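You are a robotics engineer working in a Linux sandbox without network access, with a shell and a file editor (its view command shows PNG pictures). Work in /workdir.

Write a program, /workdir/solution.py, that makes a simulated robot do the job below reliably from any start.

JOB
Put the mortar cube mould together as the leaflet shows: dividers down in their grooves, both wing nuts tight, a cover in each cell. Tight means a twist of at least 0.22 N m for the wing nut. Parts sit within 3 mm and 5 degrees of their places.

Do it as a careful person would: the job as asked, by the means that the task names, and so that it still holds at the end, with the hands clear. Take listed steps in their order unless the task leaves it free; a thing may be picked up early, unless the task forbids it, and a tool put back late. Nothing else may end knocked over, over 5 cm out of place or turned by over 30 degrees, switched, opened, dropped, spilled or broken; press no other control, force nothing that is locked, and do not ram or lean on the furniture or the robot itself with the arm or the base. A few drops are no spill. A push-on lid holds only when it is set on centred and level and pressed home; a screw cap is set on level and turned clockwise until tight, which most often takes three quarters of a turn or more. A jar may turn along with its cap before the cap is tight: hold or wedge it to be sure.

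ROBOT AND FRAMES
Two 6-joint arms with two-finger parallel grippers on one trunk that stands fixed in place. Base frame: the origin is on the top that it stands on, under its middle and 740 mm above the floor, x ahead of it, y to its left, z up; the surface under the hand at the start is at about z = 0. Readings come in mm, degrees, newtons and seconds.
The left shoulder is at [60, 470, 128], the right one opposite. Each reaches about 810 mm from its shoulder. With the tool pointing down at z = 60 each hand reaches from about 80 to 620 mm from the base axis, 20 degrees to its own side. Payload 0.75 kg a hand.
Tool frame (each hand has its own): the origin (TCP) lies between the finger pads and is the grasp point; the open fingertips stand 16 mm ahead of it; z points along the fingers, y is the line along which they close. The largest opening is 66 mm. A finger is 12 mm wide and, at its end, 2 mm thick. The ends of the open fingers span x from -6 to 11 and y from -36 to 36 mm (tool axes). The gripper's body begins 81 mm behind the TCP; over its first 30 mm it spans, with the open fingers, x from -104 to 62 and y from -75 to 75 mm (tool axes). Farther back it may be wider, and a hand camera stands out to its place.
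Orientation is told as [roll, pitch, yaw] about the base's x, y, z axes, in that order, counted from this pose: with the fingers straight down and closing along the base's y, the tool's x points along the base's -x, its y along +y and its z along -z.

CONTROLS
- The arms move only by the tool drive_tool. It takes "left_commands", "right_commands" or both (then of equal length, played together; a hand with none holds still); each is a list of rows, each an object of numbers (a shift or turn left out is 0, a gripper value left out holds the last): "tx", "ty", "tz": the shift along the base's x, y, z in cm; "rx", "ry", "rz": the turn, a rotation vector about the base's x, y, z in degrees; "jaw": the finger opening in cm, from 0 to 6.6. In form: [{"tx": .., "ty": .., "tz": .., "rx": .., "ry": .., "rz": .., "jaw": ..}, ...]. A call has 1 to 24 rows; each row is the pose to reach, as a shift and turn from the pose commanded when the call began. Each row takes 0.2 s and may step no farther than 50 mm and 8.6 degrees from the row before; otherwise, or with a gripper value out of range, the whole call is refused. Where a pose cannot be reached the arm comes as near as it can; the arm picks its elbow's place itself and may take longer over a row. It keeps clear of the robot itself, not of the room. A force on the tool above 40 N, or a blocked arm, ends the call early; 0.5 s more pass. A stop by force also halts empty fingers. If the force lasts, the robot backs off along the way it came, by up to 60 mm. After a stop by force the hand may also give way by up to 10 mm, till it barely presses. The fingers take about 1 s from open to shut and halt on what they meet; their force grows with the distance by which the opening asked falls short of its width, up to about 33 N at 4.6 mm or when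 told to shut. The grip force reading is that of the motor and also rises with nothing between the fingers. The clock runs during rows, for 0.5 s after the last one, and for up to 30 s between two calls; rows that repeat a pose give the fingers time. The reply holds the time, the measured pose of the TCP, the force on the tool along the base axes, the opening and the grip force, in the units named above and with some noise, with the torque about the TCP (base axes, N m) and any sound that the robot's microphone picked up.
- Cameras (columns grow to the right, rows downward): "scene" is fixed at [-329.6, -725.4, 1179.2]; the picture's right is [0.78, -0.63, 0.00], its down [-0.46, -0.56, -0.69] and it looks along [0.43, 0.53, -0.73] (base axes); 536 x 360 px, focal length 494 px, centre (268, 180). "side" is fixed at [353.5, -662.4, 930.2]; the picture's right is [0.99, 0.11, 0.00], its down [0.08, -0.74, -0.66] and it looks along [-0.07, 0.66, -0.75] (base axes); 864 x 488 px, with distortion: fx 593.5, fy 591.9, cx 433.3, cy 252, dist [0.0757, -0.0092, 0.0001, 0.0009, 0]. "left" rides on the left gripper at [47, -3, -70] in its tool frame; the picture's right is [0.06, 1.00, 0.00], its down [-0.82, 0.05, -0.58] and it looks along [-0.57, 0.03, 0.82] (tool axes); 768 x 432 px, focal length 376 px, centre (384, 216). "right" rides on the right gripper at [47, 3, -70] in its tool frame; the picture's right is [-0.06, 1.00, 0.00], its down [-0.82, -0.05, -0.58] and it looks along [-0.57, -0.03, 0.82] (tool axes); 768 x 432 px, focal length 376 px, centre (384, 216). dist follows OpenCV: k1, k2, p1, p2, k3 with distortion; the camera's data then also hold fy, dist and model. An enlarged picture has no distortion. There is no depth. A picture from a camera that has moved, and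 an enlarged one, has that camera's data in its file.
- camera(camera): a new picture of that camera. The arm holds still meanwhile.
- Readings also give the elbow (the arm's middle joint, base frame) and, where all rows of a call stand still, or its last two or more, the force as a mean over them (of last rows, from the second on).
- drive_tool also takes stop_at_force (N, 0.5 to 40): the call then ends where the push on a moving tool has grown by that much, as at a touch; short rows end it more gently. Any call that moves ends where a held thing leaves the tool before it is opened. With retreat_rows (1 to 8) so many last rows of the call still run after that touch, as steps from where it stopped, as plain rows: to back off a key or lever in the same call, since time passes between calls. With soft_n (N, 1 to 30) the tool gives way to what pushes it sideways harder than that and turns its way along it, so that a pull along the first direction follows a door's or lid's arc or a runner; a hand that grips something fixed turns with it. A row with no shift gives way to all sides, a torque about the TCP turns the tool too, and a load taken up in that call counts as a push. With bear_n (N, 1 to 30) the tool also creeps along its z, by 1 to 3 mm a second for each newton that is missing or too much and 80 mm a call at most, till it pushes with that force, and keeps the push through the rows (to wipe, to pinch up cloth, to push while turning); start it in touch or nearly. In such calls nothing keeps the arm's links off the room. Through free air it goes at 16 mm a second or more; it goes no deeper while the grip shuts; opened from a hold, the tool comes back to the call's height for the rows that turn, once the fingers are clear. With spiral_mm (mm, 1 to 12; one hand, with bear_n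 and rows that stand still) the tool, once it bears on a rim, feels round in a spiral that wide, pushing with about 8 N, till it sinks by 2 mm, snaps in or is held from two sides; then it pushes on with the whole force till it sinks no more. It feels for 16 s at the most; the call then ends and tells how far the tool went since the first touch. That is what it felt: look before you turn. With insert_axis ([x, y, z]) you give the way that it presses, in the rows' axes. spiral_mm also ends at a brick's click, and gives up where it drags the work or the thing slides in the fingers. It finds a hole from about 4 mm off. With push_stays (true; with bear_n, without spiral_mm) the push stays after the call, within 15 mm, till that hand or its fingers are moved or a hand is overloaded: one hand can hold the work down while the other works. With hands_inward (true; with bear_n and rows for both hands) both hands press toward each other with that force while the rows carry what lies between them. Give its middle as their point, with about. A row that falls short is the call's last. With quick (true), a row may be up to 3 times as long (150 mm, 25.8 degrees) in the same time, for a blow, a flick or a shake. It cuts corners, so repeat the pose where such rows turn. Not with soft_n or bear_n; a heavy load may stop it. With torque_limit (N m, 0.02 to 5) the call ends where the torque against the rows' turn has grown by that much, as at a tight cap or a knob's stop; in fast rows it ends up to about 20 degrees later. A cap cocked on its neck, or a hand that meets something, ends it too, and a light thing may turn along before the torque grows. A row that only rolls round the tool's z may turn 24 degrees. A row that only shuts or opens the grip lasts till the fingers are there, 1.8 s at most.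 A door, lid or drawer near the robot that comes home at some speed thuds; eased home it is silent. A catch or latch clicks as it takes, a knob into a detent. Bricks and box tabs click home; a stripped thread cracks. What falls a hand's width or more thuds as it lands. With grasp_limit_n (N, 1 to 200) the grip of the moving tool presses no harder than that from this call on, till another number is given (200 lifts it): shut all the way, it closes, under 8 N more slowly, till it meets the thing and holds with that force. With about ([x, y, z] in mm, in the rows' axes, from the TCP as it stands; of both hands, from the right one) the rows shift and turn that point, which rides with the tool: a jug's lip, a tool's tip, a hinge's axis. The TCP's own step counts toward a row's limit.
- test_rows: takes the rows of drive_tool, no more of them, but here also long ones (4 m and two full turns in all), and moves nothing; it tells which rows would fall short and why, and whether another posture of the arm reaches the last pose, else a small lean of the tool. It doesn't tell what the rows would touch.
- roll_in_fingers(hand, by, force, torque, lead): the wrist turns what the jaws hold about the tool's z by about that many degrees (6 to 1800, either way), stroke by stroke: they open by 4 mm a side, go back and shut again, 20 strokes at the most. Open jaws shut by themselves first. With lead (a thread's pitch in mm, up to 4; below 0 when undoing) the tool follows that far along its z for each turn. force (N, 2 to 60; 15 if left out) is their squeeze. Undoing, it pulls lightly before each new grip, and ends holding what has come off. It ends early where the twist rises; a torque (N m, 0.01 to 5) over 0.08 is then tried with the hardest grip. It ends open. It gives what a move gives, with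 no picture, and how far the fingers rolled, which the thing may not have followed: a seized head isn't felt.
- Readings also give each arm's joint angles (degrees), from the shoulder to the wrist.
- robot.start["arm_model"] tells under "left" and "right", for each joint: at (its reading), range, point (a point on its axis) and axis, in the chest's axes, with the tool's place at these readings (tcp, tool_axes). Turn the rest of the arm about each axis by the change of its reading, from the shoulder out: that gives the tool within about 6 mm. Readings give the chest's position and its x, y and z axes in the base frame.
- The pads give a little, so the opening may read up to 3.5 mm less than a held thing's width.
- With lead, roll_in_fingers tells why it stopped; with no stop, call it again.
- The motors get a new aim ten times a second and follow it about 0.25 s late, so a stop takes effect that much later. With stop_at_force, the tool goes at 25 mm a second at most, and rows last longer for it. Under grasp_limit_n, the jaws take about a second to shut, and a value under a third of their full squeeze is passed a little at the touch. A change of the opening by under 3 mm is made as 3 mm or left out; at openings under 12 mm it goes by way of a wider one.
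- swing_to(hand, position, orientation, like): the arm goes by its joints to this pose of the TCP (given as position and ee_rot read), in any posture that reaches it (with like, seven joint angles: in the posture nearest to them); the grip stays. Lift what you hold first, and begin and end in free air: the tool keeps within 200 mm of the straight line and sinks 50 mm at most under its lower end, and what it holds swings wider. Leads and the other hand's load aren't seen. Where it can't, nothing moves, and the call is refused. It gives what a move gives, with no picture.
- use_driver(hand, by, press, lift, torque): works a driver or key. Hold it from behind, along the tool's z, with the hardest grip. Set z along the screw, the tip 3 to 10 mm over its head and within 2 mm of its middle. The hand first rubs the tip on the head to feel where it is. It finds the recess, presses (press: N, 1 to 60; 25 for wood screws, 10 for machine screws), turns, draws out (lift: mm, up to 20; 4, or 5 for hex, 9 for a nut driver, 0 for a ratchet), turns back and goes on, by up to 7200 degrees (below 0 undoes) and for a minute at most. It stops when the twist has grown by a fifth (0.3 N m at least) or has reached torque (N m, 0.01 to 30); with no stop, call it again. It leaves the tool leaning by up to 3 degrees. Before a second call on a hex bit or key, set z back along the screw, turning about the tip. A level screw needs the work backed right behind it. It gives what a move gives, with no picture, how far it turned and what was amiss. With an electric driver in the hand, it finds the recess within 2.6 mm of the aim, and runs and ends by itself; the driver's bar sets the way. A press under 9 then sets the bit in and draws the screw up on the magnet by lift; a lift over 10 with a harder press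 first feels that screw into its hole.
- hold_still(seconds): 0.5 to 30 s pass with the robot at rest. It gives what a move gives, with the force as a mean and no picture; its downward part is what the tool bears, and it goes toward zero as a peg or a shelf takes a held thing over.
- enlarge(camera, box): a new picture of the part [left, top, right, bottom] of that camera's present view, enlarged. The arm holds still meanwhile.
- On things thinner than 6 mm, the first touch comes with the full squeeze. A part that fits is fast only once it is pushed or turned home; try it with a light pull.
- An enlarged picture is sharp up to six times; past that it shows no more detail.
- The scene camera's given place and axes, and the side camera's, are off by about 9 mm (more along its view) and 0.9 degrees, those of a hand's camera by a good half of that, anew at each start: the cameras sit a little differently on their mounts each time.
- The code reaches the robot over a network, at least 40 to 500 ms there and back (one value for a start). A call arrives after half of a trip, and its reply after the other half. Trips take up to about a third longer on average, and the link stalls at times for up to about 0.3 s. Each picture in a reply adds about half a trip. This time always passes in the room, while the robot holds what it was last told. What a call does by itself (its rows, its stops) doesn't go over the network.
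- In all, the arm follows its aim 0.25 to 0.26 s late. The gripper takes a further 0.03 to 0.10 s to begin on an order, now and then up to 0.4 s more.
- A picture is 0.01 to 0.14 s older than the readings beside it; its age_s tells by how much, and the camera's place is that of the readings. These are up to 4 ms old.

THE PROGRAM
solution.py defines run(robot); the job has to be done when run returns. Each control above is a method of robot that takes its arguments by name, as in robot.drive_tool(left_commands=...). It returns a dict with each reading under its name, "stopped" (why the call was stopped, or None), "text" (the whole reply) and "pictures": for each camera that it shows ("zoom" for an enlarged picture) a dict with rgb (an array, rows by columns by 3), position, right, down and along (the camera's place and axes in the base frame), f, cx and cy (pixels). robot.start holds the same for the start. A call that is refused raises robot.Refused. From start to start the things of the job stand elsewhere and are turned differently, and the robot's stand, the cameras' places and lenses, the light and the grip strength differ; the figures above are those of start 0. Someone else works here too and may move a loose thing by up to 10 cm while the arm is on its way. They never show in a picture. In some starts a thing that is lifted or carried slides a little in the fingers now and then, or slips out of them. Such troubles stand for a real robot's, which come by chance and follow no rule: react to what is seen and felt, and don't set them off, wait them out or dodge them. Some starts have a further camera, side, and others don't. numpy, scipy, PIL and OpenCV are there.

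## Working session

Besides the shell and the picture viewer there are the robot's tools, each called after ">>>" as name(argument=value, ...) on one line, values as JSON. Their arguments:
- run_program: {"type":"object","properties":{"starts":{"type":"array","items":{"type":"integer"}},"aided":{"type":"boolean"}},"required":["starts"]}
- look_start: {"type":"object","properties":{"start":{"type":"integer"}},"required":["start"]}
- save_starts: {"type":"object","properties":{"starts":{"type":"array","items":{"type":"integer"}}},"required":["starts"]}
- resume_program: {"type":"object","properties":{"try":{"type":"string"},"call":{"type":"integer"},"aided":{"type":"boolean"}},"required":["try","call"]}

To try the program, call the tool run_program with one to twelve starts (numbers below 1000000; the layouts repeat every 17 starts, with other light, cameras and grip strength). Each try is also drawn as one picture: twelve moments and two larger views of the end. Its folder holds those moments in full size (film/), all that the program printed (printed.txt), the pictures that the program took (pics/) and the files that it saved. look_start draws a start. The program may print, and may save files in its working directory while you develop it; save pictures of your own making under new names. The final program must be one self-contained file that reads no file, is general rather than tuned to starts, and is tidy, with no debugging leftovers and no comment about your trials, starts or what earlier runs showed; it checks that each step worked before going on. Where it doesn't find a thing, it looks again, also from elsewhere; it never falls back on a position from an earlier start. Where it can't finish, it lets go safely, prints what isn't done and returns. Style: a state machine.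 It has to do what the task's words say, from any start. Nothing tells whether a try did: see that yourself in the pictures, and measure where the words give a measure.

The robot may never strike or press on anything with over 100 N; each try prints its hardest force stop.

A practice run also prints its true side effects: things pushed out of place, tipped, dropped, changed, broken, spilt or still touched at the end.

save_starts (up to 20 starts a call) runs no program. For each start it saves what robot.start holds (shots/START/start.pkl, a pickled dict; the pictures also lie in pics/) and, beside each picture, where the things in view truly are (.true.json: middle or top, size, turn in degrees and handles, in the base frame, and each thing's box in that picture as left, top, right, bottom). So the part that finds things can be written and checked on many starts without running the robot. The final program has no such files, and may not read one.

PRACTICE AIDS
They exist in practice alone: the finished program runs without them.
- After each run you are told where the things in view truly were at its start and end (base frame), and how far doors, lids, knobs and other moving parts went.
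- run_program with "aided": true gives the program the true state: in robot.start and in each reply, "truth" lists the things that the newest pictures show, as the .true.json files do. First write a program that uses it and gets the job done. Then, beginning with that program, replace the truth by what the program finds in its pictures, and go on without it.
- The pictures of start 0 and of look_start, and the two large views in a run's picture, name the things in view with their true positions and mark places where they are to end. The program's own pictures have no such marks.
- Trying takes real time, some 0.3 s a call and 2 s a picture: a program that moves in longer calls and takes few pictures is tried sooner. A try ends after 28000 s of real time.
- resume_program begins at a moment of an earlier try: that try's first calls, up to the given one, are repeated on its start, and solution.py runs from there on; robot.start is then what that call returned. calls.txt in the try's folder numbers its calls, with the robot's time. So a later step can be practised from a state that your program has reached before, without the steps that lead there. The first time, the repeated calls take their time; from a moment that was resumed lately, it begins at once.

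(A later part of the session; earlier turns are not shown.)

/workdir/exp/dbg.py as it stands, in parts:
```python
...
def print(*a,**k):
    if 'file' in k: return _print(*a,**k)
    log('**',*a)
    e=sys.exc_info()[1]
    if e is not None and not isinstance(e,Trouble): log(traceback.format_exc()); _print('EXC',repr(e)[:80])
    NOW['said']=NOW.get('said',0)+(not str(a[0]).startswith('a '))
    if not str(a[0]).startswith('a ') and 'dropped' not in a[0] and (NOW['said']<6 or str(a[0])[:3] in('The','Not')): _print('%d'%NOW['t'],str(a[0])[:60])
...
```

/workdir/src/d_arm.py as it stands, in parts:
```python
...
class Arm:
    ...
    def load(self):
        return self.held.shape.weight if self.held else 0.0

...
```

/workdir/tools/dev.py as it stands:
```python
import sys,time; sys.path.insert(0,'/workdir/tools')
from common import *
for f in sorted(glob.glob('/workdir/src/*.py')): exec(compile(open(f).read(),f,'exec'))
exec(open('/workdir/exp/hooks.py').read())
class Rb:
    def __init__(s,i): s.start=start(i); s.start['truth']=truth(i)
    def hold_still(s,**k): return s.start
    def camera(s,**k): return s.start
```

>>> run_program(starts=[198,199,200,201,202,203,204,205,206,207,208,209])

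```text
start 198: the program ran to its end; ended at 1913 s after 1135 calls; force stops 0; side effects: none; picture: runs/061_start198/film.png
truly, at the start (base frame, mm): mould plate middle [324.0, 127.0, 49.0], turned -91.0 degrees; mould wall middle [496.0, 126.0, 25.0], turned -87.0 degrees; mould wall middle [319.0, -285.0, 25.0], turned 4.0 degrees; divider middle [271.0, 463.0, 31.0], turned -117.0 degrees; divider middle [255.0, 431.0, 31.0], turned -117.0 degrees; divider middle [238.0, 399.0, 31.0], turned -117.0 degrees; divider middle [222.0, 367.0, 31.0], turned -117.0 degrees; filling collar middle [365.0, -198.0, 10.0], turned 4.0 degrees; spacer middle [421.0, 183.0, 10.0], turned -98.0 degrees; spacer middle [149.0, -2.0, 10.0], turned -8.0 degrees; cell cover middle [598.0, 472.0, 20.0], turned 84.0 degrees; cell cover middle [402.0, 325.0, 20.0], turned 156.0 degrees; cell cover middle [200.0, 271.0, 20.0], turned -36.0 degrees; wing nut middle [176.0, 144.0, 9.0], turned -39.0 degrees; wing nut middle [208.0, -24.0, 9.0], turned 55.0 degrees; pier brick middle [438.0, -359.0, 17.0], turned 93.0 degrees
truly, at the end (base frame, mm): mould plate middle [324.0, 127.0, 49.0], turned -91.0 degrees; mould wall middle [356.0, 126.0, 39.0], turned -91.0 degrees; mould wall middle [291.0, 128.0, 39.0], turned 89.0 degrees; divider middle [323.0, 43.0, 39.0], turned 89.0 degrees; divider middle [326.0, 211.0, 39.0], turned -91.0 degrees; divider middle [324.0, 154.0, 39.0], turned -91.0 degrees; divider middle [324.0, 98.0, 39.0], turned 89.0 degrees; filling collar middle [324.0, 127.0, 74.0], turned -91.0 degrees; spacer middle [326.0, 252.0, 80.0], turned 32.0 degrees; spacer middle [323.0, 1.0, 80.0], turned 54.0 degrees; cell cover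 middle [324.0, 70.0, 78.0], turned -91.0 degrees; cell cover middle [323.0, 127.0, 78.0], turned -91.0 degrees; cell cover middle [324.0, 183.0, 78.0], turned -1.0 degrees; wing nut middle [326.0, 253.0, 102.0], turned 96.0 degrees; wing nut middle [322.0, 1.0, 102.0], turned -27.0 degrees; keystone middle [474.0, -780.0, 36.0], turned -95.0 degrees
292 carry: the left hand was stopped: stopped in row 15 (left ha
315 reach: the divider has moved
1913 The mould is together.

start 199: the program ran to its end; ended at 1960 s after 1157 calls; force stops 0; side effects: none; picture: runs/061_start199/film.png
truly, at the start (base frame, mm): mould plate middle [352.0, 65.0, 49.0], turned -90.0 degrees; mould wall middle [229.0, 156.0, 25.0], turned 96.0 degrees; mould wall middle [446.0, -80.0, 25.0], turned 96.0 degrees; divider middle [130.0, 305.0, 31.0], turned -85.0 degrees; divider middle [133.0, 269.0, 31.0], turned -85.0 degrees; divider middle [137.0, 233.0, 31.0], turned -85.0 degrees; divider middle [140.0, 198.0, 31.0], turned -85.0 degrees; filling collar middle [543.0, -294.0, 10.0], turned 2.0 degrees; spacer middle [298.0, -124.0, 10.0], turned 38.0 degrees; spacer middle [162.0, -90.0, 10.0], turned 140.0 degrees; cell cover middle [320.0, 489.0, 20.0], turned 99.0 degrees; cell cover middle [328.0, 300.0, 20.0], turned 23.0 degrees; cell cover middle [460.0, 295.0, 20.0], turned 119.0 degrees; wing nut middle [468.0, 145.0, 9.0], turned -36.0 degrees; wing nut middle [505.0, -206.0, 9.0], turned 103.0 degrees; pier brick middle [438.0, -409.0, 17.0], turned 93.0 degrees
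truly, at the end (base frame, mm): mould plate middle [352.0, 65.0, 49.0], turned -90.0 degrees; mould wall middle [320.0, 65.0, 39.0], turned 90.0 degrees; mould wall middle [384.0, 65.0, 39.0], turned -90.0 degrees; divider middle [352.0, -20.0, 39.0], turned 90.0 degrees; divider middle [352.0, 149.0, 39.0], turned 90.0 degrees; divider middle [353.0, 93.0, 39.0], turned -90.0 degrees; divider middle [352.0, 37.0, 39.0], turned 90.0 degrees; filling collar middle [352.0, 65.0, 74.0], turned 90.0 degrees; spacer middle [352.0, -61.0, 80.0], turned 38.0 degrees; spacer middle [352.0, 191.0, 80.0], turned 108.0 degrees; cell cover middle [353.0, 9.0, 78.0], turned -180.0 degrees; cell cover middle [351.0, 121.0, 78.0], turned 0.0 degrees; cell cover middle [352.0, 64.0, 78.0], turned 1.0 degrees; wing nut middle [352.0, 191.0, 102.0], turned 123.0 degrees; wing nut middle [352.0, -61.0, 102.0], turned 78.0 degrees; keystone middle [474.0, -830.0, 36.0], turned -95.0 degrees
807 reach: the wing nut is not where it was
846 grasp: the fingers have missed the wing nut
879 reach: the wing nut is not where it was
903 reach: the wing nut has moved
985 grasp: the fingers have missed the wing nut
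1960 The mould is together.

start 200: the program ran to its end; ended at 1938 s after 1088 calls; force stops 0; side effects: none; picture: runs/061_start200/film.png
truly, at the start (base frame, mm): mould plate middle [360.0, 67.0, 49.0], turned -93.0 degrees; mould wall middle [474.0, 210.0, 25.0], turned -91.0 degrees; mould wall middle [494.0, -75.0, 25.0], turned 84.0 degrees; divider middle [396.0, 372.0, 31.0], turned -124.0 degrees; divider middle [375.0, 342.0, 31.0], turned -124.0 degrees; divider middle [355.0, 313.0, 31.0], turned -124.0 degrees; divider middle [335.0, 283.0, 31.0], turned -124.0 degrees; filling collar middle [296.0, -276.0, 10.0], turned 15.0 degrees; spacer middle [138.0, 89.0, 10.0], turned 56.0 degrees; spacer middle [256.0, -29.0, 10.0], turned -142.0 degrees; cell cover middle [144.0, 164.0, 20.0], turned -96.0 degrees; cell cover middle [228.0, 206.0, 20.0], turned -50.0 degrees; cell cover middle [210.0, 291.0, 20.0], turned -102.0 degrees; wing nut middle [371.0, -155.0, 9.0], turned 114.0 degrees; wing nut middle [221.0, 119.0, 9.0], turned -104.0 degrees; pier brick middle [438.0, -409.0, 17.0], turned 93.0 degrees
truly, at the end (base frame, mm): mould plate middle [360.0, 67.0, 49.0], turned -93.0 degrees; mould wall middle [328.0, 68.0, 39.0], turned 87.0 degrees; mould wall middle [393.0, 64.0, 39.0], turned -93.0 degrees; divider middle [363.0, 94.0, 39.0], turned -93.0 degrees; divider middle [359.0, 38.0, 39.0], turned 87.0 degrees; divider middle [365.0, 150.0, 39.0], turned 86.0 degrees; divider middle [355.0, -18.0, 39.0], turned 86.0 degrees; filling collar middle [360.0, 67.0, 74.0], turned -93.0 degrees; spacer middle [368.0, 192.0, 80.0], turned 79.0 degrees; spacer middle [353.0, -59.0, 80.0], turned 111.0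 degrees; cell cover middle [364.0, 121.0, 78.0], turned 87.0 degrees; cell cover middle [361.0, 66.0, 78.0], turned 177.0 degrees; cell cover middle [357.0, 10.0, 78.0], turned 87.0 degrees; wing nut middle [353.0, -59.0, 102.0], turned 70.0 degrees; wing nut middle [368.0, 193.0, 102.0], turned 71.0 degrees; keystone middle [474.0, -830.0, 36.0], turned -95.0 degrees
1937 The mould is together.

start 201: the program ran to its end; ended at 1702 s after 974 calls; force stops 0; side effects: none; picture: runs/061_start201/film.png
truly, at the start (base frame, mm): mould plate middle [213.0, 44.0, 49.0], turned 1.0 degrees; mould wall middle [447.0, 239.0, 25.0], turned -95.0 degrees; mould wall middle [468.0, -4.0, 25.0], turned -90.0 degrees; divider middle [344.0, 286.0, 31.0], turned -112.0 degrees; divider middle [331.0, 252.0, 31.0], turned -112.0 degrees; divider middle [317.0, 219.0, 31.0], turned -112.0 degrees; divider middle [304.0, 186.0, 31.0], turned -112.0 degrees; filling collar middle [289.0, -236.0, 10.0], turned 11.0 degrees; spacer middle [144.0, 202.0, 10.0], turned 150.0 degrees; spacer middle [397.0, -35.0, 10.0], turned 90.0 degrees; cell cover middle [243.0, 447.0, 20.0], turned -150.0 degrees; cell cover middle [416.0, 573.0, 20.0], turned -38.0 degrees; cell cover middle [419.0, 414.0, 20.0], turned -128.0 degrees; wing nut middle [225.0, -53.0, 9.0], turned -2.0 degrees; wing nut middle [493.0, 221.0, 9.0], turned -94.0 degrees; pier brick middle [438.0, -359.0, 17.0], turned 93.0 degrees
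truly, at the end (base frame, mm): mould plate middle [213.0, 43.0, 49.0], turned 1.0 degrees; mould wall middle [212.0, 76.0, 39.0], turned 1.0 degrees; mould wall middle [213.0, 11.0, 39.0], turned -179.0 degrees; divider middle [128.0, 41.0, 39.0], turned 1.0 degrees; divider middle [296.0, 46.0, 39.0], turned 1.0 degrees; divider middle [184.0, 43.0, 39.0], turned -179.0 degrees; divider middle [241.0, 43.0, 39.0], turned 1.0 degrees; filling collar middle [212.0, 43.0, 74.0], turned -179.0 degrees; spacer middle [338.0, 46.0, 80.0], turned -117.0 degrees; spacer middle [87.0, 41.0, 80.0], turned 156.0 degrees; cell cover middle [212.0, 43.0, 78.0], turned -88.0 degrees; cell cover middle [156.0, 41.0, 78.0], turned 92.0 degrees; cell cover middle [269.0, 45.0, 78.0], turned -89.0 degrees; wing nut middle [87.0, 40.0, 102.0], turned 30.0 degrees; wing nut middle [339.0, 47.0, 102.0], turned 163.0 degrees; keystone middle [474.0, -780.0, 36.0], turned -95.0 degrees
1374 tighten: the fingers came down on a wing
1701 The mould is together.

start 202: the program ran to its end; ended at 2017 s after 1153 calls; force stops 0; side effects: none; picture: runs/061_start202/film.png
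truly, at the start (base frame, mm): mould plate middle [359.0, 66.0, 49.0], turned -88.0 degrees; mould wall middle [486.0, 204.0, 25.0], turned -80.0 degrees; mould wall middle [453.0, -59.0, 25.0], turned 91.0 degrees; divider middle [324.0, 372.0, 31.0], turned -61.0 degrees; divider middle [342.0, 341.0, 31.0], turned -61.0 degrees; divider middle [360.0, 309.0, 31.0], turned -61.0 degrees; divider middle [377.0, 278.0, 31.0], turned -61.0 degrees; filling collar middle [353.0, -240.0, 10.0], turned 5.0 degrees; spacer middle [226.0, -30.0, 10.0], turned 153.0 degrees; spacer middle [502.0, -125.0, 10.0], turned -53.0 degrees; cell cover middle [276.0, 460.0, 20.0], turned 66.0 degrees; cell cover middle [221.0, 364.0, 20.0], turned -179.0 degrees; cell cover middle [408.0, 498.0, 20.0], turned 98.0 degrees; wing nut middle [131.0, -122.0, 9.0], turned -145.0 degrees; wing nut middle [196.0, -117.0, 9.0], turned -138.0 degrees; pier brick middle [438.0, -409.0, 17.0], turned 93.0 degrees
truly, at the end (base frame, mm): mould plate middle [359.0, 66.0, 49.0], turned -88.0 degrees; mould wall middle [327.0, 66.0, 39.0], turned 92.0 degrees; mould wall middle [391.0, 68.0, 39.0], turned -88.0 degrees; divider middle [361.0, -17.0, 39.0], turned 92.0 degrees; divider middle [356.0, 151.0, 39.0], turned -88.0 degrees; divider middle [360.0, 39.0, 39.0], turned 92.0 degrees; divider middle [359.0, 95.0, 39.0], turned -88.0 degrees; filling collar middle [359.0, 66.0, 74.0], turned 92.0 degrees; spacer middle [356.0, 192.0, 80.0], turned 47.0 degrees; spacer middle [363.0, -59.0, 80.0], turned 36.0 degrees; cell cover middle [357.0, 123.0, 78.0], turned 92.0 degrees; cell cover middle [362.0, 10.0, 78.0], turned 2.0 degrees; cell cover middle [359.0, 68.0, 78.0], turned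 -88.0 degrees; wing nut middle [356.0, 192.0, 102.0], turned 161.0 degrees; wing nut middle [363.0, -59.0, 102.0], turned -85.0 degrees; keystone middle [474.0, -830.0, 36.0], turned -95.0 degrees
1670 tighten: the fingers came down on a wing
2017 The mould is together.

start 203: the program ran to its end; ended at 1927 s after 1125 calls; force stops 0; side effects: none; picture: runs/061_start203/film.png
truly, at the start (base frame, mm): mould plate middle [308.0, 121.0, 49.0], turned -95.0 degrees; mould wall middle [133.0, 233.0, 25.0], turned -112.0 degrees; mould wall middle [488.0, -25.0, 25.0], turned 102.0 degrees; divider middle [283.0, 419.0, 31.0], turned -94.0 degrees; divider middle [280.0, 383.0, 31.0], turned -94.0 degrees; divider middle [278.0, 347.0, 31.0], turned -94.0 degrees; divider middle [276.0, 311.0, 31.0], turned -94.0 degrees; filling collar middle [447.0, -240.0, 10.0], turned 11.0 degrees; spacer middle [499.0, 162.0, 10.0], turned 18.0 degrees; spacer middle [170.0, -77.0, 10.0], turned -47.0 degrees; cell cover middle [380.0, 342.0, 20.0], turned 60.0 degrees; cell cover middle [615.0, 441.0, 20.0], turned -13.0 degrees; cell cover middle [406.0, 456.0, 20.0], turned -121.0 degrees; wing nut middle [412.0, -41.0, 9.0], turned -109.0 degrees; wing nut middle [170.0, 29.0, 9.0], turned 43.0 degrees; pier brick middle [438.0, -359.0, 17.0], turned 93.0 degrees
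truly, at the end (base frame, mm): mould plate middle [308.0, 121.0, 49.0], turned -95.0 degrees; mould wall middle [341.0, 118.0, 39.0], turned -95.0 degrees; mould wall middle [276.0, 124.0, 39.0], turned 85.0 degrees; divider middle [315.0, 205.0, 39.0], turned -95.0 degrees; divider middle [302.0, 38.0, 39.0], turned 85.0 degrees; divider middle [306.0, 93.0, 39.0], turned -95.0 degrees; divider middle [312.0, 149.0, 39.0], turned -95.0 degrees; filling collar middle [308.0, 121.0, 74.0], turned 85.0 degrees; spacer middle [319.0, 246.0, 80.0], turned 165.0 degrees; spacer middle [298.0, -4.0, 80.0], turned -104.0 degrees; cell cover middle [313.0, 177.0, 78.0], turned -5.0 degrees; cell cover middle [303.0, 66.0, 78.0], turned -95.0 degrees; cell cover middle [309.0, 122.0, 78.0], turned -95.0 degrees; wing nut middle [319.0, 246.0, 102.0], turned -98.0 degrees; wing nut middle [297.0, -5.0, 102.0], turned -18.0 degrees; keystone middle [474.0, -780.0, 36.0], turned -95.0 degrees
979 grasp: the fingers have missed the wing nut
1003 reach: the wing nut has moved
1926 The mould is together.

start 204: the program ran to its end; ended at 2014 s after 1063 calls; force stops 0; side effects: none; picture: runs/061_start204/film.png
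truly, at the start (base frame, mm): mould plate middle [352.0, 115.0, 49.0], turned -90.0 degrees; mould wall middle [521.0, 466.0, 25.0], turned -107.0 degrees; mould wall middle [478.0, 70.0, 25.0], turned 98.0 degrees; divider middle [217.0, 392.0, 31.0], turned -107.0 degrees; divider middle [206.0, 357.0, 31.0], turned -107.0 degrees; divider middle [196.0, 323.0, 31.0], turned -107.0 degrees; divider middle [186.0, 288.0, 31.0], turned -107.0 degrees; filling collar middle [284.0, -204.0, 10.0], turned -9.0 degrees; spacer middle [266.0, -26.0, 10.0], turned 116.0 degrees; spacer middle [472.0, -130.0, 10.0], turned -40.0 degrees; cell cover middle [217.0, 177.0, 20.0], turned -115.0 degrees; cell cover middle [298.0, 357.0, 20.0], turned 1.0 degrees; cell cover middle [387.0, 325.0, 20.0], turned 111.0 degrees; wing nut middle [151.0, 59.0, 9.0], turned -149.0 degrees; wing nut middle [416.0, -89.0, 9.0], turned -52.0 degrees; pier brick middle [438.0, -359.0, 17.0], turned 93.0 degrees
truly, at the end (base frame, mm): mould plate middle [352.0, 115.0, 49.0], turned -90.0 degrees; mould wall middle [384.0, 115.0, 39.0], turned -90.0 degrees; mould wall middle [320.0, 115.0, 39.0], turned 90.0 degrees; divider middle [352.0, 32.0, 39.0], turned 90.0 degrees; divider middle [351.0, 199.0, 39.0], turned -90.0 degrees; divider middle [353.0, 87.0, 39.0], turned 90.0 degrees; divider middle [352.0, 143.0, 39.0], turned -90.0 degrees; filling collar middle [352.0, 115.0, 74.0], turned 90.0 degrees; spacer middle [352.0, 240.0, 80.0], turned 22.0 degrees; spacer middle [352.0, -12.0, 80.0], turned -3.0 degrees; cell cover middle [352.0, 170.0, 78.0], turned -90.0 degrees; cell cover middle [353.0, 60.0, 78.0], turned 90.0 degrees; cell cover middle [351.0, 115.0, 78.0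], turned 0.0 degrees; wing nut middle [352.0, 241.0, 102.0], turned 165.0 degrees; wing nut middle [352.0, -11.0, 102.0], turned -11.0 degrees; keystone middle [474.0, -780.0, 36.0], turned -95.0 degrees
380 carry: the divider has slid in the fingers
2013 The mould is together.

start 205: the program ran to its end; ended at 2201 s after 1119 calls; force stops 0; side effects: none; picture: runs/061_start205/film.png
truly, at the start (base frame, mm): mould plate middle [369.0, 120.0, 49.0], turned -86.0 degrees; mould wall middle [531.0, 373.0, 25.0], turned 4.0 degrees; mould wall middle [511.0, -5.0, 25.0], turned 92.0 degrees; divider middle [370.0, 424.0, 31.0], turned -101.0 degrees; divider middle [363.0, 389.0, 31.0], turned -101.0 degrees; divider middle [356.0, 354.0, 31.0], turned -101.0 degrees; divider middle [349.0, 318.0, 31.0], turned -101.0 degrees; filling collar middle [392.0, -194.0, 10.0], turned 3.0 degrees; spacer middle [376.0, -92.0, 10.0], turned 32.0 degrees; spacer middle [268.0, -266.0, 10.0], turned -82.0 degrees; cell cover middle [359.0, 523.0, 20.0], turned 94.0 degrees; cell cover middle [209.0, 281.0, 20.0], turned 94.0 degrees; cell cover middle [467.0, 533.0, 20.0], turned 17.0 degrees; wing nut middle [254.0, -29.0, 9.0], turned 92.0 degrees; wing nut middle [252.0, 167.0, 9.0], turned 74.0 degrees; pier brick middle [438.0, -359.0, 17.0], turned 93.0 degrees
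truly, at the end (base frame, mm): mould plate middle [369.0, 120.0, 49.0], turned -86.0 degrees; mould wall middle [401.0, 122.0, 39.0], turned -86.0 degrees; mould wall middle [337.0, 117.0, 39.0], turned 94.0 degrees; divider middle [363.0, 203.0, 39.0], turned 94.0 degrees; divider middle [372.0, 91.0, 39.0], turned -86.0 degrees; divider middle [367.0, 148.0, 39.0], turned -86.0 degrees; divider middle [376.0, 36.0, 39.0], turned 94.0 degrees; filling collar middle [369.0, 120.0, 74.0], turned 94.0 degrees; spacer middle [378.0, -5.0, 80.0], turned 6.0 degrees; spacer middle [359.0, 246.0, 80.0], turned 88.0 degrees; cell cover middle [365.0, 176.0, 78.0], turned 94.0 degrees; cell cover middle [374.0, 64.0, 78.0], turned -176.0 degrees; cell cover middle [369.0, 119.0, 78.0], turned -86.0 degrees; wing nut middle [378.0, -5.0, 102.0], turned -65.0 degrees; wing nut middle [359.0, 246.0, 102.0], turned 79.0 degrees; keystone middle [474.0, -780.0, 36.0], turned -95.0 degrees
214 carry: the left hand was stopped: stopped in row 7 (left han
644 reach: the collar has moved
650 reach: the collar has moved
1587 tighten: the fingers came down on a wing
1823 tighten: the right hand was stopped: stopped in row 3 (right
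2201 The mould is together.

start 206: the program ran to its end; ended at 2080 s after 1173 calls; force stops 0; side effects: none; picture: runs/061_start206/film.png
truly, at the start (base frame, mm): mould plate middle [345.0, 42.0, 49.0], turned 88.0 degrees; mould wall middle [493.0, 240.0, 25.0], turned -100.0 degrees; mould wall middle [475.0, -25.0, 25.0], turned 87.0 degrees; divider middle [231.0, 402.0, 31.0], turned -71.0 degrees; divider middle [243.0, 368.0, 31.0], turned -71.0 degrees; divider middle [255.0, 334.0, 31.0], turned -71.0 degrees; divider middle [267.0, 300.0, 31.0], turned -71.0 degrees; filling collar middle [391.0, -209.0, 10.0], turned 169.0 degrees; spacer middle [230.0, 215.0, 10.0], turned 120.0 degrees; spacer middle [186.0, -112.0, 10.0], turned -54.0 degrees; cell cover middle [403.0, 310.0, 20.0], turned 8.0 degrees; cell cover middle [269.0, 485.0, 20.0], turned -111.0 degrees; cell cover middle [448.0, 521.0, 20.0], turned -17.0 degrees; wing nut middle [242.0, -32.0, 9.0], turned -150.0 degrees; wing nut middle [189.0, 114.0, 9.0], turned 159.0 degrees; pier brick middle [438.0, -359.0, 17.0], turned 93.0 degrees
truly, at the end (base frame, mm): mould plate middle [345.0, 42.0, 49.0], turned 88.0 degrees; mould wall middle [312.0, 43.0, 39.0], turned 88.0 degrees; mould wall middle [377.0, 41.0, 39.0], turned -92.0 degrees; divider middle [341.0, -43.0, 39.0], turned 88.0 degrees; divider middle [348.0, 125.0, 39.0], turned 88.0 degrees; divider middle [344.0, 13.0, 39.0], turned 88.0 degrees; divider middle [346.0, 69.0, 39.0], turned -92.0 degrees; filling collar middle [345.0, 42.0, 74.0], turned -92.0 degrees; spacer middle [348.0, 168.0, 80.0], turned -144.0 degrees; spacer middle [340.0, -83.0, 80.0], turned -118.0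 degrees; cell cover middle [346.0, 98.0, 78.0], turned 88.0 degrees; cell cover middle [342.0, -16.0, 78.0], turned -2.0 degrees; cell cover middle [345.0, 41.0, 78.0], turned -92.0 degrees; wing nut middle [349.0, 168.0, 102.0], turned -89.0 degrees; wing nut middle [341.0, -84.0, 102.0], turned -145.0 degrees; keystone middle [474.0, -780.0, 36.0], turned -95.0 degrees
950 grasp: the left hand was stopped: stopped in row 7 (left han
1000 carry: the left hand was stopped: stopped in row 6 (left han
2079 The mould is together.

start 207: the program ran to its end; ended at 2026 s after 1136 calls; force stops 0; side effects: none; picture: runs/061_start207/film.png
truly, at the start (base frame, mm): mould plate middle [321.0, 56.0, 49.0], turned -87.0 degrees; mould wall middle [447.0, 219.0, 25.0], turned 100.0 degrees; mould wall middle [465.0, -202.0, 25.0], turned 105.0 degrees; divider middle [291.0, 356.0, 31.0], turned -79.0 degrees; divider middle [298.0, 321.0, 31.0], turned -79.0 degrees; divider middle [305.0, 286.0, 31.0], turned -79.0 degrees; divider middle [311.0, 250.0, 31.0], turned -79.0 degrees; filling collar middle [239.0, -283.0, 10.0], turned 12.0 degrees; spacer middle [116.0, -14.0, 10.0], turned -102.0 degrees; spacer middle [448.0, 9.0, 10.0], turned 2.0 degrees; cell cover middle [113.0, 163.0, 20.0], turned 116.0 degrees; cell cover middle [430.0, 436.0, 20.0], turned -6.0 degrees; cell cover middle [574.0, 367.0, 20.0], turned 48.0 degrees; wing nut middle [466.0, 61.0, 9.0], turned 47.0 degrees; wing nut middle [451.0, -51.0, 9.0], turned -85.0 degrees; pier brick middle [438.0, -409.0, 17.0], turned 93.0 degrees
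truly, at the end (base frame, mm): mould plate middle [321.0, 56.0, 49.0], turned -87.0 degrees; mould wall middle [353.0, 57.0, 39.0], turned -87.0 degrees; mould wall middle [289.0, 54.0, 39.0], turned 92.0 degrees; divider middle [324.0, -28.0, 39.0], turned 93.0 degrees; divider middle [323.0, 28.0, 39.0], turned -87.0 degrees; divider middle [320.0, 84.0, 39.0], turned -87.0 degrees; divider middle [318.0, 140.0, 39.0], turned -87.0 degrees; filling collar middle [321.0, 56.0, 74.0], turned -87.0 degrees; spacer middle [327.0, -69.0, 80.0], turned -169.0 degrees; spacer middle [315.0, 182.0, 80.0], turned -88.0 degrees; cell cover middle [325.0, -1.0, 78.0], turned -177.0 degrees; cell cover middle [321.0, 55.0, 78.0], turned -177.0 degrees; cell cover middle [319.0, 111.0, 78.0], turned 3.0 degrees; wing nut middle [315.0, 182.0, 102.0], turned 107.0 degrees; wing nut middle [327.0, -70.0, 102.0], turned 14.0 degrees; keystone middle [474.0, -830.0, 36.0], turned -95.0 degrees
545 insert: the divider has slid in the fingers
589 insert: the divider has slid in the fingers
905 grasp: the fingers do not get round the wing nut
2025 The mould is together.

start 208: the program ran to its end; ended at 1846 s after 1123 calls; force stops 0; side effects: none; picture: runs/061_start208/film.png
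truly, at the start (base frame, mm): mould plate middle [352.0, 124.0, 49.0], turned -94.0 degrees; mould wall middle [457.0, 232.0, 25.0], turned 96.0 degrees; mould wall middle [477.0, -16.0, 25.0], turned 78.0 degrees; divider middle [285.0, 439.0, 31.0], turned -107.0 degrees; divider middle [274.0, 404.0, 31.0], turned -107.0 degrees; divider middle [264.0, 370.0, 31.0], turned -107.0 degrees; divider middle [253.0, 336.0, 31.0], turned -107.0 degrees; filling collar middle [407.0, -195.0, 10.0], turned 9.0 degrees; spacer middle [225.0, 178.0, 10.0], turned 157.0 degrees; spacer middle [132.0, -141.0, 10.0], turned 23.0 degrees; cell cover middle [589.0, 396.0, 20.0], turned 163.0 degrees; cell cover middle [85.0, 191.0, 20.0], turned 125.0 degrees; cell cover middle [464.0, 473.0, 20.0], turned -90.0 degrees; wing nut middle [336.0, -78.0, 9.0], turned -112.0 degrees; wing nut middle [205.0, -16.0, 9.0], turned 116.0 degrees; pier brick middle [438.0, -359.0, 17.0], turned 93.0 degrees
truly, at the end (base frame, mm): mould plate middle [352.0, 124.0, 49.0], turned -94.0 degrees; mould wall middle [384.0, 122.0, 39.0], turned -94.0 degrees; mould wall middle [320.0, 126.0, 39.0], turned 86.0 degrees; divider middle [351.0, 96.0, 39.0], turned -94.0 degrees; divider middle [358.0, 207.0, 39.0], turned -94.0 degrees; divider middle [345.0, 40.0, 39.0], turned 86.0 degrees; divider middle [354.0, 151.0, 39.0], turned -94.0 degrees; filling collar middle [352.0, 125.0, 74.0], turned 86.0 degrees; spacer middle [361.0, 250.0, 80.0], turned -74.0 degrees; spacer middle [343.0, -1.0, 80.0], turned -72.0 degrees; cell cover middle [355.0, 180.0, 78.0], turned -4.0 degrees; cell cover middle [347.0, 67.0, 78.0], turned 175.0 degrees; cell cover middle [353.0, 123.0, 78.0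], turned -94.0 degrees; wing nut middle [361.0, 250.0, 102.0], turned 157.0 degrees; wing nut middle [342.0, -1.0, 102.0], turned -29.0 degrees; keystone middle [474.0, -780.0, 36.0], turned -95.0 degrees
1846 The mould is together.

start 209: the program ran to its end; ended at 2093 s after 1064 calls; force stops 0; side effects: none; picture: runs/061_start209/film.png
truly, at the start (base frame, mm): mould plate middle [350.0, 113.0, 49.0], turned -88.0 degrees; mould wall middle [476.0, 132.0, 25.0], turned 74.0 degrees; mould wall middle [189.0, 149.0, 25.0], turned 98.0 degrees; divider middle [269.0, 404.0, 31.0], turned -94.0 degrees; divider middle [266.0, 368.0, 31.0], turned -94.0 degrees; divider middle [264.0, 332.0, 31.0], turned -94.0 degrees; divider middle [261.0, 297.0, 31.0], turned -94.0 degrees; filling collar middle [377.0, -190.0, 10.0], turned 0.0 degrees; spacer middle [65.0, 225.0, 10.0], turned 165.0 degrees; spacer middle [256.0, -289.0, 10.0], turned -63.0 degrees; cell cover middle [365.0, 359.0, 20.0], turned 50.0 degrees; cell cover middle [333.0, 531.0, 20.0], turned 25.0 degrees; cell cover middle [492.0, 368.0, 20.0], turned 143.0 degrees; wing nut middle [111.0, 33.0, 9.0], turned -1.0 degrees; wing nut middle [180.0, -32.0, 9.0], turned -66.0 degrees; pier brick middle [438.0, -359.0, 17.0], turned 93.0 degrees
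truly, at the end (base frame, mm): mould plate middle [350.0, 113.0, 49.0], turned -88.0 degrees; mould wall middle [382.0, 113.0, 39.0], turned -88.0 degrees; mould wall middle [318.0, 112.0, 39.0], turned 92.0 degrees; divider middle [352.0, 28.0, 39.0], turned 91.0 degrees; divider middle [348.0, 196.0, 39.0], turned -89.0 degrees; divider middle [351.0, 84.0, 39.0], turned 91.0 degrees; divider middle [349.0, 140.0, 39.0], turned -89.0 degrees; filling collar middle [350.0, 112.0, 74.0], turned 92.0 degrees; spacer middle [347.0, 238.0, 80.0], turned -128.0 degrees; spacer middle [354.0, -13.0, 80.0], turned 38.0 degrees; cell cover middle [349.0, 168.0, 78.0], turned 92.0 degrees; cell cover middle [351.0, 55.0, 78.0], turned -179.0 degrees; cell cover middle [350.0, 112.0, 78.0], turned -89.0 degrees; wing nut middle [353.0, -13.0, 102.0], turned -9.0 degrees; wing nut middle [347.0, 239.0, 102.0], turned 145.0 degrees; keystone middle [474.0, -780.0, 36.0], turned -95.0 degrees
805 carry: the right hand was stopped: stopped in row 7 (right h
1018 reach: the wing nut has moved
2035 insert: the cover has slid in the fingers
2092 The mould is together.
```

```bash
cd /workdir; grep -h "STOP" runs/061*/log.txt | grep -v "torque\|twist" | sed 's/  */ /g; s/; the commanded.*//' | cut -c1-150; awk '$2>1780 && $2<1850' runs/061_start205/log.txt | grep -v "  slide\|route from\|RECOVER\|TIGHTEN" | sed 's/  */ /g; s/hand \[[^]]*\] //; s/; the commanded.*//' | cut -c1-200 | head -30; grep -B4 -A3 "came down" runs/061_start20[12]/log.txt | grep -v "RECOVER\|TIGHTEN" | sed 's/  */ /g; s/^[^ ]*log.txt//' | cut -c1-170
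```

```text
 194 292.4 STOP drive_tool stopped in row 15 (left hand): the held thing left the tool
 105 214.2 STOP drive_tool stopped in row 7 (left hand): the held thing left the tool
 903 1823.1 STOP drive_tool stopped in row 3 (right hand): the held thing left the tool
 621 950.6 STOP drive_tool stopped in row 7 (left hand): the held thing left the tool
 644 1000.5 STOP drive_tool stopped in row 6 (left hand): the held thing left the tool
 509 805.2 STOP drive_tool stopped in row 7 (right hand): the held thing left the tool
 883 1781.4 roll r tilt 14 -48->161 of 162 twist 0.09 turned 1585 False
 889 1796.7 look#235 x1 r sup [0.85 3383.07] 0.8s | wing nut [-0.2 0.1 0.5 0.0 0.0 -12.3] sup [0.93 228.41 0.93] gap 28.9 
 894 1811.8 STOP drive_tool stopped in row 18 (right hand): the torque grew by the amount asked
 902 1821.3 roll r tilt 14 -46->152 of 162 twist 0.51 turned 1754 True
 903 1823.1 STOP drive_tool stopped in row 3 (right hand): the held thing left the tool
 903 1823.1 ** tighten: the right hand was stopped: stopped in row 3 (right hand): the held thing left the tool
 910 1840.1 look#236 x1 r sup [0.87 2541.51] 0.9s | wing nut [-0.0 0.1 0.0 0.0 0.0 -3.4] sup [0.92 234.80 0.89] gap 28.9 
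 914 1849.2 STOP drive_tool stopped in row 6 (right hand): the torque grew by the amount asked
- 769 1337.4 look#208 x1 l hand [0.1 -0.0 -0.1 0.0 0.2 0.1] sup [0.90 1699.49] 0.6s | wing nut [-0.1 -0.2 -0.3 0.0 0.0 -21.6] sup [0.95 217.86 0.95] gap 28.0 
- 772 1348.6 roll l tilt 32 -38->161 of 162 twist 0.12 turned 1227 False
- 778 1363.2 look#209 x2 l hand [0.2 0.3 0.2 0.1 -0.0 -0.0] sup [0.89 1723.53] 1.0s | wing nut [0.0 0.1 -0.5 0.0 0.0 -30.6] sup [0.95 217.64 0.95] gap 28.0 
: 783 1374.3 ** tighten: the fingers came down on a wing
- 788 1381.0 look#210 x1 l hand [-0.1 -0.2 -0.1 -0.2 0.0 0.1] sup [0.91 1038.24] 0.6s | wing nut [0.1 0.1 -0.5 0.0 0.0 0.1] sup [0.95 182.68 0.95] gap 28.0 
--
- 924 1636.5 look#249 x1 r hand [-0.1 0.2 0.4 0.1 -0.2 0.1] sup [0.86 1840.25] 0.7s | wing nut [-0.1 -0.1 0.3 0.0 0.0 -11.8] sup [0.93 233.74 0.90] gap 29.8 
- 928 1647.6 roll r tilt 7 -68->151 of 152 twist 0.12 turned 1613 False
- 934 1660.7 look#250 x1 r hand [0.3 0.0 -0.5 0.1 -0.1 -0.0] sup [0.87 2555.33] 0.7s | wing nut [0.0 0.2 0.1 0.0 0.0 -7.2] sup [0.92 234.30 0.92] gap 29.8 
: 939 1670.3 ** tighten: the fingers came down on a wing
- 944 1676.8 look#251 x1 r hand [0.0 -0.1 0.0 -0.0 0.0 -0.0] sup [0.87 3039.31] 0.8s | wing nut [-0.2 0.1 0.4 0.0 0.0 0.3] sup [0.92 237.51 0.91] gap 29.8 
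```

```bash
cd /workdir; awk '$2>780 && $2<1060' runs/061_start199/log.txt | grep -v "takes\|  slide\|route from\|RECOVER\|REACH\|GRASP" | sed 's/  */ /g; s/hand \[[^]]*\] //; s/; the commanded.*//' | cut -c1-170 | head -50
```

```text
 583 796.6 plan wing nut right at [482 -228 9] -> SPOT [277 -230 5] tilt 0/57 q3 67/90 cost 9.3 early 0 16.0s
 587 807.2 look#197 x3 r sup [0.11 237.71] 0.5s | wing nut [0.0 -0.0 0.0 0.0 0.0 0.0] sup [0.11 237.71 0.10] gap 57.6 
 587 807.2 LOST wing nut [482 -228 9] [0.11 237.71]
 587 807.2 discover 0.7s [] missing ['wing nut'] 
 587 807.2 ** reach: the wing nut is not where it was
 589 810.7 SEEK
 592 814.7 look#198 x1 r sup [0.64 1008.64] 0.5s
 592 814.7 discover 1.0s [('wing nut', '[430 -221 9]')] missing [] 
 594 814.7 plan wing nut right at [430 -221 9] -> SPOT [376 -233 5] tilt 10/47 q3 70/85 cost 8.2 early 0 15.0s
 596 835.4 look#199 x3 r sup [0.30 216.12] 0.5s | wing nut [0.0 0.0 0.0 0.0 0.0 0.0] sup [0.30 202.00 0.27] gap 57.6 
 596 835.4 discover 1.0s [] missing ['wing nut'] 
 602 846.2 ** grasp: the fingers have missed the wing nut
 608 852.4 plan wing nut right at [430 -221 9] -> SPOT [376 -233 5] tilt 20/37 q3 60/88 cost 8.2 early 0 15.0s
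 612 879.7 look#200 x3 r sup [0.50 458.35] 0.9s | wing nut [0.0 0.0 0.0 0.0 0.0 0.0] sup [0.27 251.21 0.24] gap 57.8 
 612 879.7 LOST wing nut [430 -221 9] [0.27 251.21]
 612 879.7 discover 1.0s [] missing ['wing nut'] 
 612 879.7 ** reach: the wing nut is not where it was
 614 884.1 SEEK
 619 894.3 look#201 x2 r sup [0.56 577.14] 0.7s
 619 894.3 discover 1.0s [('wing nut', '[426 -228 9]')] missing [] 
 621 894.3 plan wing nut right at [426 -228 9] -> seat [341 -78 97] tilt 30/60 q3 65/91 cost 4.8 early 0 0.2s
 624 903.2 look#202 x1 r sup [0.92 513.28] 0.5s | wing nut [2.7 3.2 -0.2 0.1 -16.9 5.7] sup [0.93 255.66 0.92] gap 57.8 
 624 903.2 ** reach: the wing nut has moved
 628 906.0 plan wing nut right at [424 -226 9] -> seat [341 -78 97] tilt 33/60 q3 75/91 cost 7.7 early 0 0.2s
 630 909.7 look#203 x1 r sup [0.92 932.07] 0.6s | wing nut [0.8 -0.3 0.0 0.0 0.4 0.7] sup [0.90 251.56 0.87] gap 57.8 
 637 922.3 CARRY
 639 922.3 look#205 x1 r sup [0.90 1060.13] 0.7s | wing nut [-1.8 -0.0 0.4 0.4 -1.1 0.5] sup [0.92 467.29 0.89] gap 42.8 
 640 922.3 plan wing nut right at [425 -229 34] -> seat [340 -79 97] tilt 34/61 q3 74/92 cost 3.5 early 0 0.0s
 645 933.4 look#207 x1 r sup [0.88 4846.45] 1.3s | wing nut [-0.2 -0.1 0.2 0.2 0.2 0.3] sup [0.93 426.63 0.91] gap 42.8 
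 645 933.4 INSERT
 649 936.9 look#209 x1 r sup [0.88 4694.11] 1.3s | wing nut [-0.0 -0.1 0.0 -0.2 -0.1 0.2] sup [0.93 423.10 0.93] gap 42.8 
 651 940.6 entry [0.8 0.0 3.0 0.1 -0.3 -0.0]
 654 942.4 look#211 x1 r sup [0.88 4461.73] 1.3s | wing nut [-0.1 -0.1 0.2 -0.6 -0.1 -0.1] sup [0.92 419.29 0.90] gap 42.8 
 654 942.4 lower True [-0.5 -0.2 -0.1 0.1 0.4 -0.1] F [-1.7 -4.0 8.4]
 654 942.4 RELEASE
 657 949.1 CHECK
 659 949.1 look#213 x1 r sup [0.88 4726.31] 1.4s | wing nut [-0.5 -0.2 -0.2 0.2 0.4 0.1] sup [0.91 478.83 0.90] gap 57.8 
 659 949.1 ** a wing nut is in place
 664 967.9 plan wing nut left at [466 136 9] -> SPOT [190 -43 5] tilt 0/57 q3 70/119 cost 14.7 early 0 7.7s
 667 974.4 look#214 x1 l sup [0.80 1115.01] 0.6s | wing nut [-0.9 0.1 -0.0 -0.0 -0.0 0.2] sup [0.88 219.76 0.85] gap 58.3 
 674 985.6 ** grasp: the fingers have missed the wing nut
 680 991.8 plan wing nut left at [465 136 9] -> SPOT [190 -43 5] tilt 0/57 q3 70/119 cost 14.7 early 0 7.4s
 682 1000.8 look#215 x3 l sup [0.64 1092.86] 1.5s | wing nut [-0.0 0.0 0.0 -0.0 0.0 -0.0] sup [0.25 215.31 0.23] gap 58.3 
 682 1000.8 LOST wing nut [465 136 9] [0.25 215.31]
 682 1000.8 discover 0.9s [('wing nut', '[476 137 9]')] missing [] 
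 682 1000.8 ** reach: the wing nut has moved
 686 1005.5 plan wing nut left at [476 137 9] -> SPOT [190 -43 5] tilt 0/57 q3 63/119 cost 10.5 early 0 6.1s
 688 1014.4 look#216 x1 l sup [0.81 664.26] 0.3s | wing nut [-0.5 -0.1 0.1 -0.1 15.7 -0.1] sup [0.90 242.40 0.90] gap 58.3 
 688 1014.4 ** reach: the wing nut has moved
 692 1017.0 plan wing nut left at [476 137 9] -> SPOT [184 -60 9] tilt 4/5 q3 70/64 cost 15.5 early 0 29.5s
```

```bash
cd /workdir; cat tools/t20.py; cat tools/common.py | head -40; python - <<'E'
import json,glob
import numpy as np
for n in range(17):
    seen={}
    for f in glob.glob('/workdir/shots/%d/pics/*.true.json'%n)+glob.glob('/workdir/shots/%d/*.true.json'%n):
        d=json.load(open(f)); d=d if isinstance(d,list) else d.get('things',d)
        for t in d:
            seen[(t['name'],tuple(t['centre']))]=t
    s=''
    for k in ('mould plate','mould wall','slotted block','filling collar'):
        for (nm,c),t in seen.items():
            if nm==k: s+=' %s(%d,%d,%d)'%(k.split()[1][:2],c[0],c[1],t['yaw'])
    print(n,s)
E
```

```text
from dev import *
class R3(Rb):
    Refused=KeyError
def job_for(k):
    r=R3(k); j=Job(r); b=j.bench; b.reaches=lambda *a:True
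    tr=r.start['truth']; used=[]
    for t in tr:
        s=KIND.get(t['name'])
        if s and s is not DIVIDER and s is not RACK:
            p=next((p for p in b.all(s) if p.lost),None)
            if p: p.lay(true_T(t),1,1); b.mark(p,False)
    D=[t for t in tr if t['name']=='divider']; c=np.mean([t['centre'] for t in D],0)
    rack=b.all(RACK)[0]; rack.lay(flat(c[0],c[1],D[0]['yaw']),1,1); b.mark(rack,False)
    far=max(carry(p.T,p.shape.points)[:,0].max() for p in b.kit if not p.lost and -90<p.T[1,3]<300)
    b.leaflet=Body(LEAFLET,flat(max(535,far+16),100,0)); b.take_in(b.leaflet)
    return j
if __name__=='__main__':
  for k in map(int,sys.argv[1:]):
    j=job_for(k); b=j.bench; out=[]
    if b.missing(): out.append('MISSING %s'%[p.shape.name for p in b.missing()])
    try:
      while seats:=j.open_seats:
        if seats[0].shape is COVER and not j.tight:
            for n in b.all(NUT):
                w=Wrench(b,n); out.append('W%s t%.0f q%.0f span%.0f'%(w.arm.name[0],angle(w.axis,-Z),w.arm.joints(w.hand(0))[2],w.high-w.low))
            j.tightened=3
        parts=[p for p in b.all(seats[0].shape) if not (p.seat or p.lost)]
        j.plan([Planner(b,p) for p in parts],seats); m=j.move
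        q=[m.arm.joints(T)[2] for T in (m.taking(),m.setting(0))]; t=[angle(T[:3,2],-Z) for T in (m.taking(),m.setting(0))]
        if m.cost>2.5 or min(q)<50 or not m.seat.on: out.append('%s%s %s c%.1f t%.0f/%.0f q%.0f/%.0f%s'%(m.part.shape.name[:3],'' if m.seat.on else '*',m.arm.name[0],m.cost,*t,*q,' E%d'%m.early*bool(m.early)+' L'*(not np.allclose(m.grip.T,m.grip.coming))+' N'*(m.grip.opening-m.grip.width==8)))
        if m.seat.on: m.part.put(m.place,(1,1),m.seat.on); m.seat.takes(m.part)
        else: m.part.lay(m.place,1,1)
    except Trouble as e: out.append(str(e).upper())
    print(k,' | '.join(out))
import pickle, json, glob, os, numpy as np, cv2
def start(i): return pickle.load(open(f'/workdir/shots/{i}/start.pkl','rb'))
def truth(i):
    T=[]
    for f in sorted(glob.glob(f'/workdir/shots/{i}/pics/*.true.json')):
        for t in json.load(open(f))['things']:
            if not any(t['name']==u['name'] and t['centre']==u['centre'] for u in T): T.append(t)
    return T
def save(name,rgb): cv2.imwrite('/workdir/view/'+name, cv2.cvtColor(np.ascontiguousarray(rgb),cv2.COLOR_RGB2BGR))
def sheet(ims,cols):
    h=max(i.shape[0] for i in ims); w=max(i.shape[1] for i in ims)
    rows=(len(ims)+cols-1)//cols
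    S=np.zeros((rows*h,cols*w,3),np.uint8)
    for k,i in enumerate(ims): S[k//cols*h:k//cols*h+i.shape[0],k%cols*w:k%cols*w+i.shape[1]]=i
    return S
0  pl(352,115,-90) wa(521,466,-107) wa(478,70,98) co(284,-204,-9)
1  pl(369,120,-86) wa(531,373,4) wa(511,-5,92) co(392,-194,3)
2  pl(345,42,88) wa(493,240,-100) wa(475,-25,87) co(391,-209,169)
3  pl(321,56,-87) wa(447,219,100) wa(465,-202,105) co(239,-283,12)
4  pl(352,124,-94) wa(457,232,96) wa(477,-16,78) co(407,-195,9)
5  pl(350,113,-88) wa(476,132,74) wa(189,149,98) co(377,-190,0)
6  pl(333,138,-82) wa(435,120,-93) wa(499,3,100) co(366,-220,-165)
7  pl(349,77,-91) wa(482,240,-84) wa(436,21,92) co(341,-190,4)
8  pl(263,241,-170) wa(502,276,-84) wa(404,39,177) co(179,-147,-154)
9  pl(358,43,-91) wa(390,430,-107) wa(476,-33,72) co(335,-202,0)
10  pl(212,165,173) wa(449,276,-82) wa(480,-36,71) co(230,10,-167)
11  pl(324,127,-91) wa(496,126,-87) wa(319,-285,4) co(365,-198,4)
12  pl(352,65,-90) wa(229,156,96) wa(446,-80,96) co(543,-294,2)
13  pl(360,67,-93) wa(474,210,-91) wa(494,-75,84) co(296,-276,15)
14  pl(213,44,1) wa(447,239,-95) wa(468,-4,-90) co(289,-236,11)
15  pl(359,66,-88) wa(486,204,-80) wa(453,-59,91) co(353,-240,5)
16  pl(308,121,-95) wa(133,233,-112) wa(488,-25,102) co(447,-240,11)
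```

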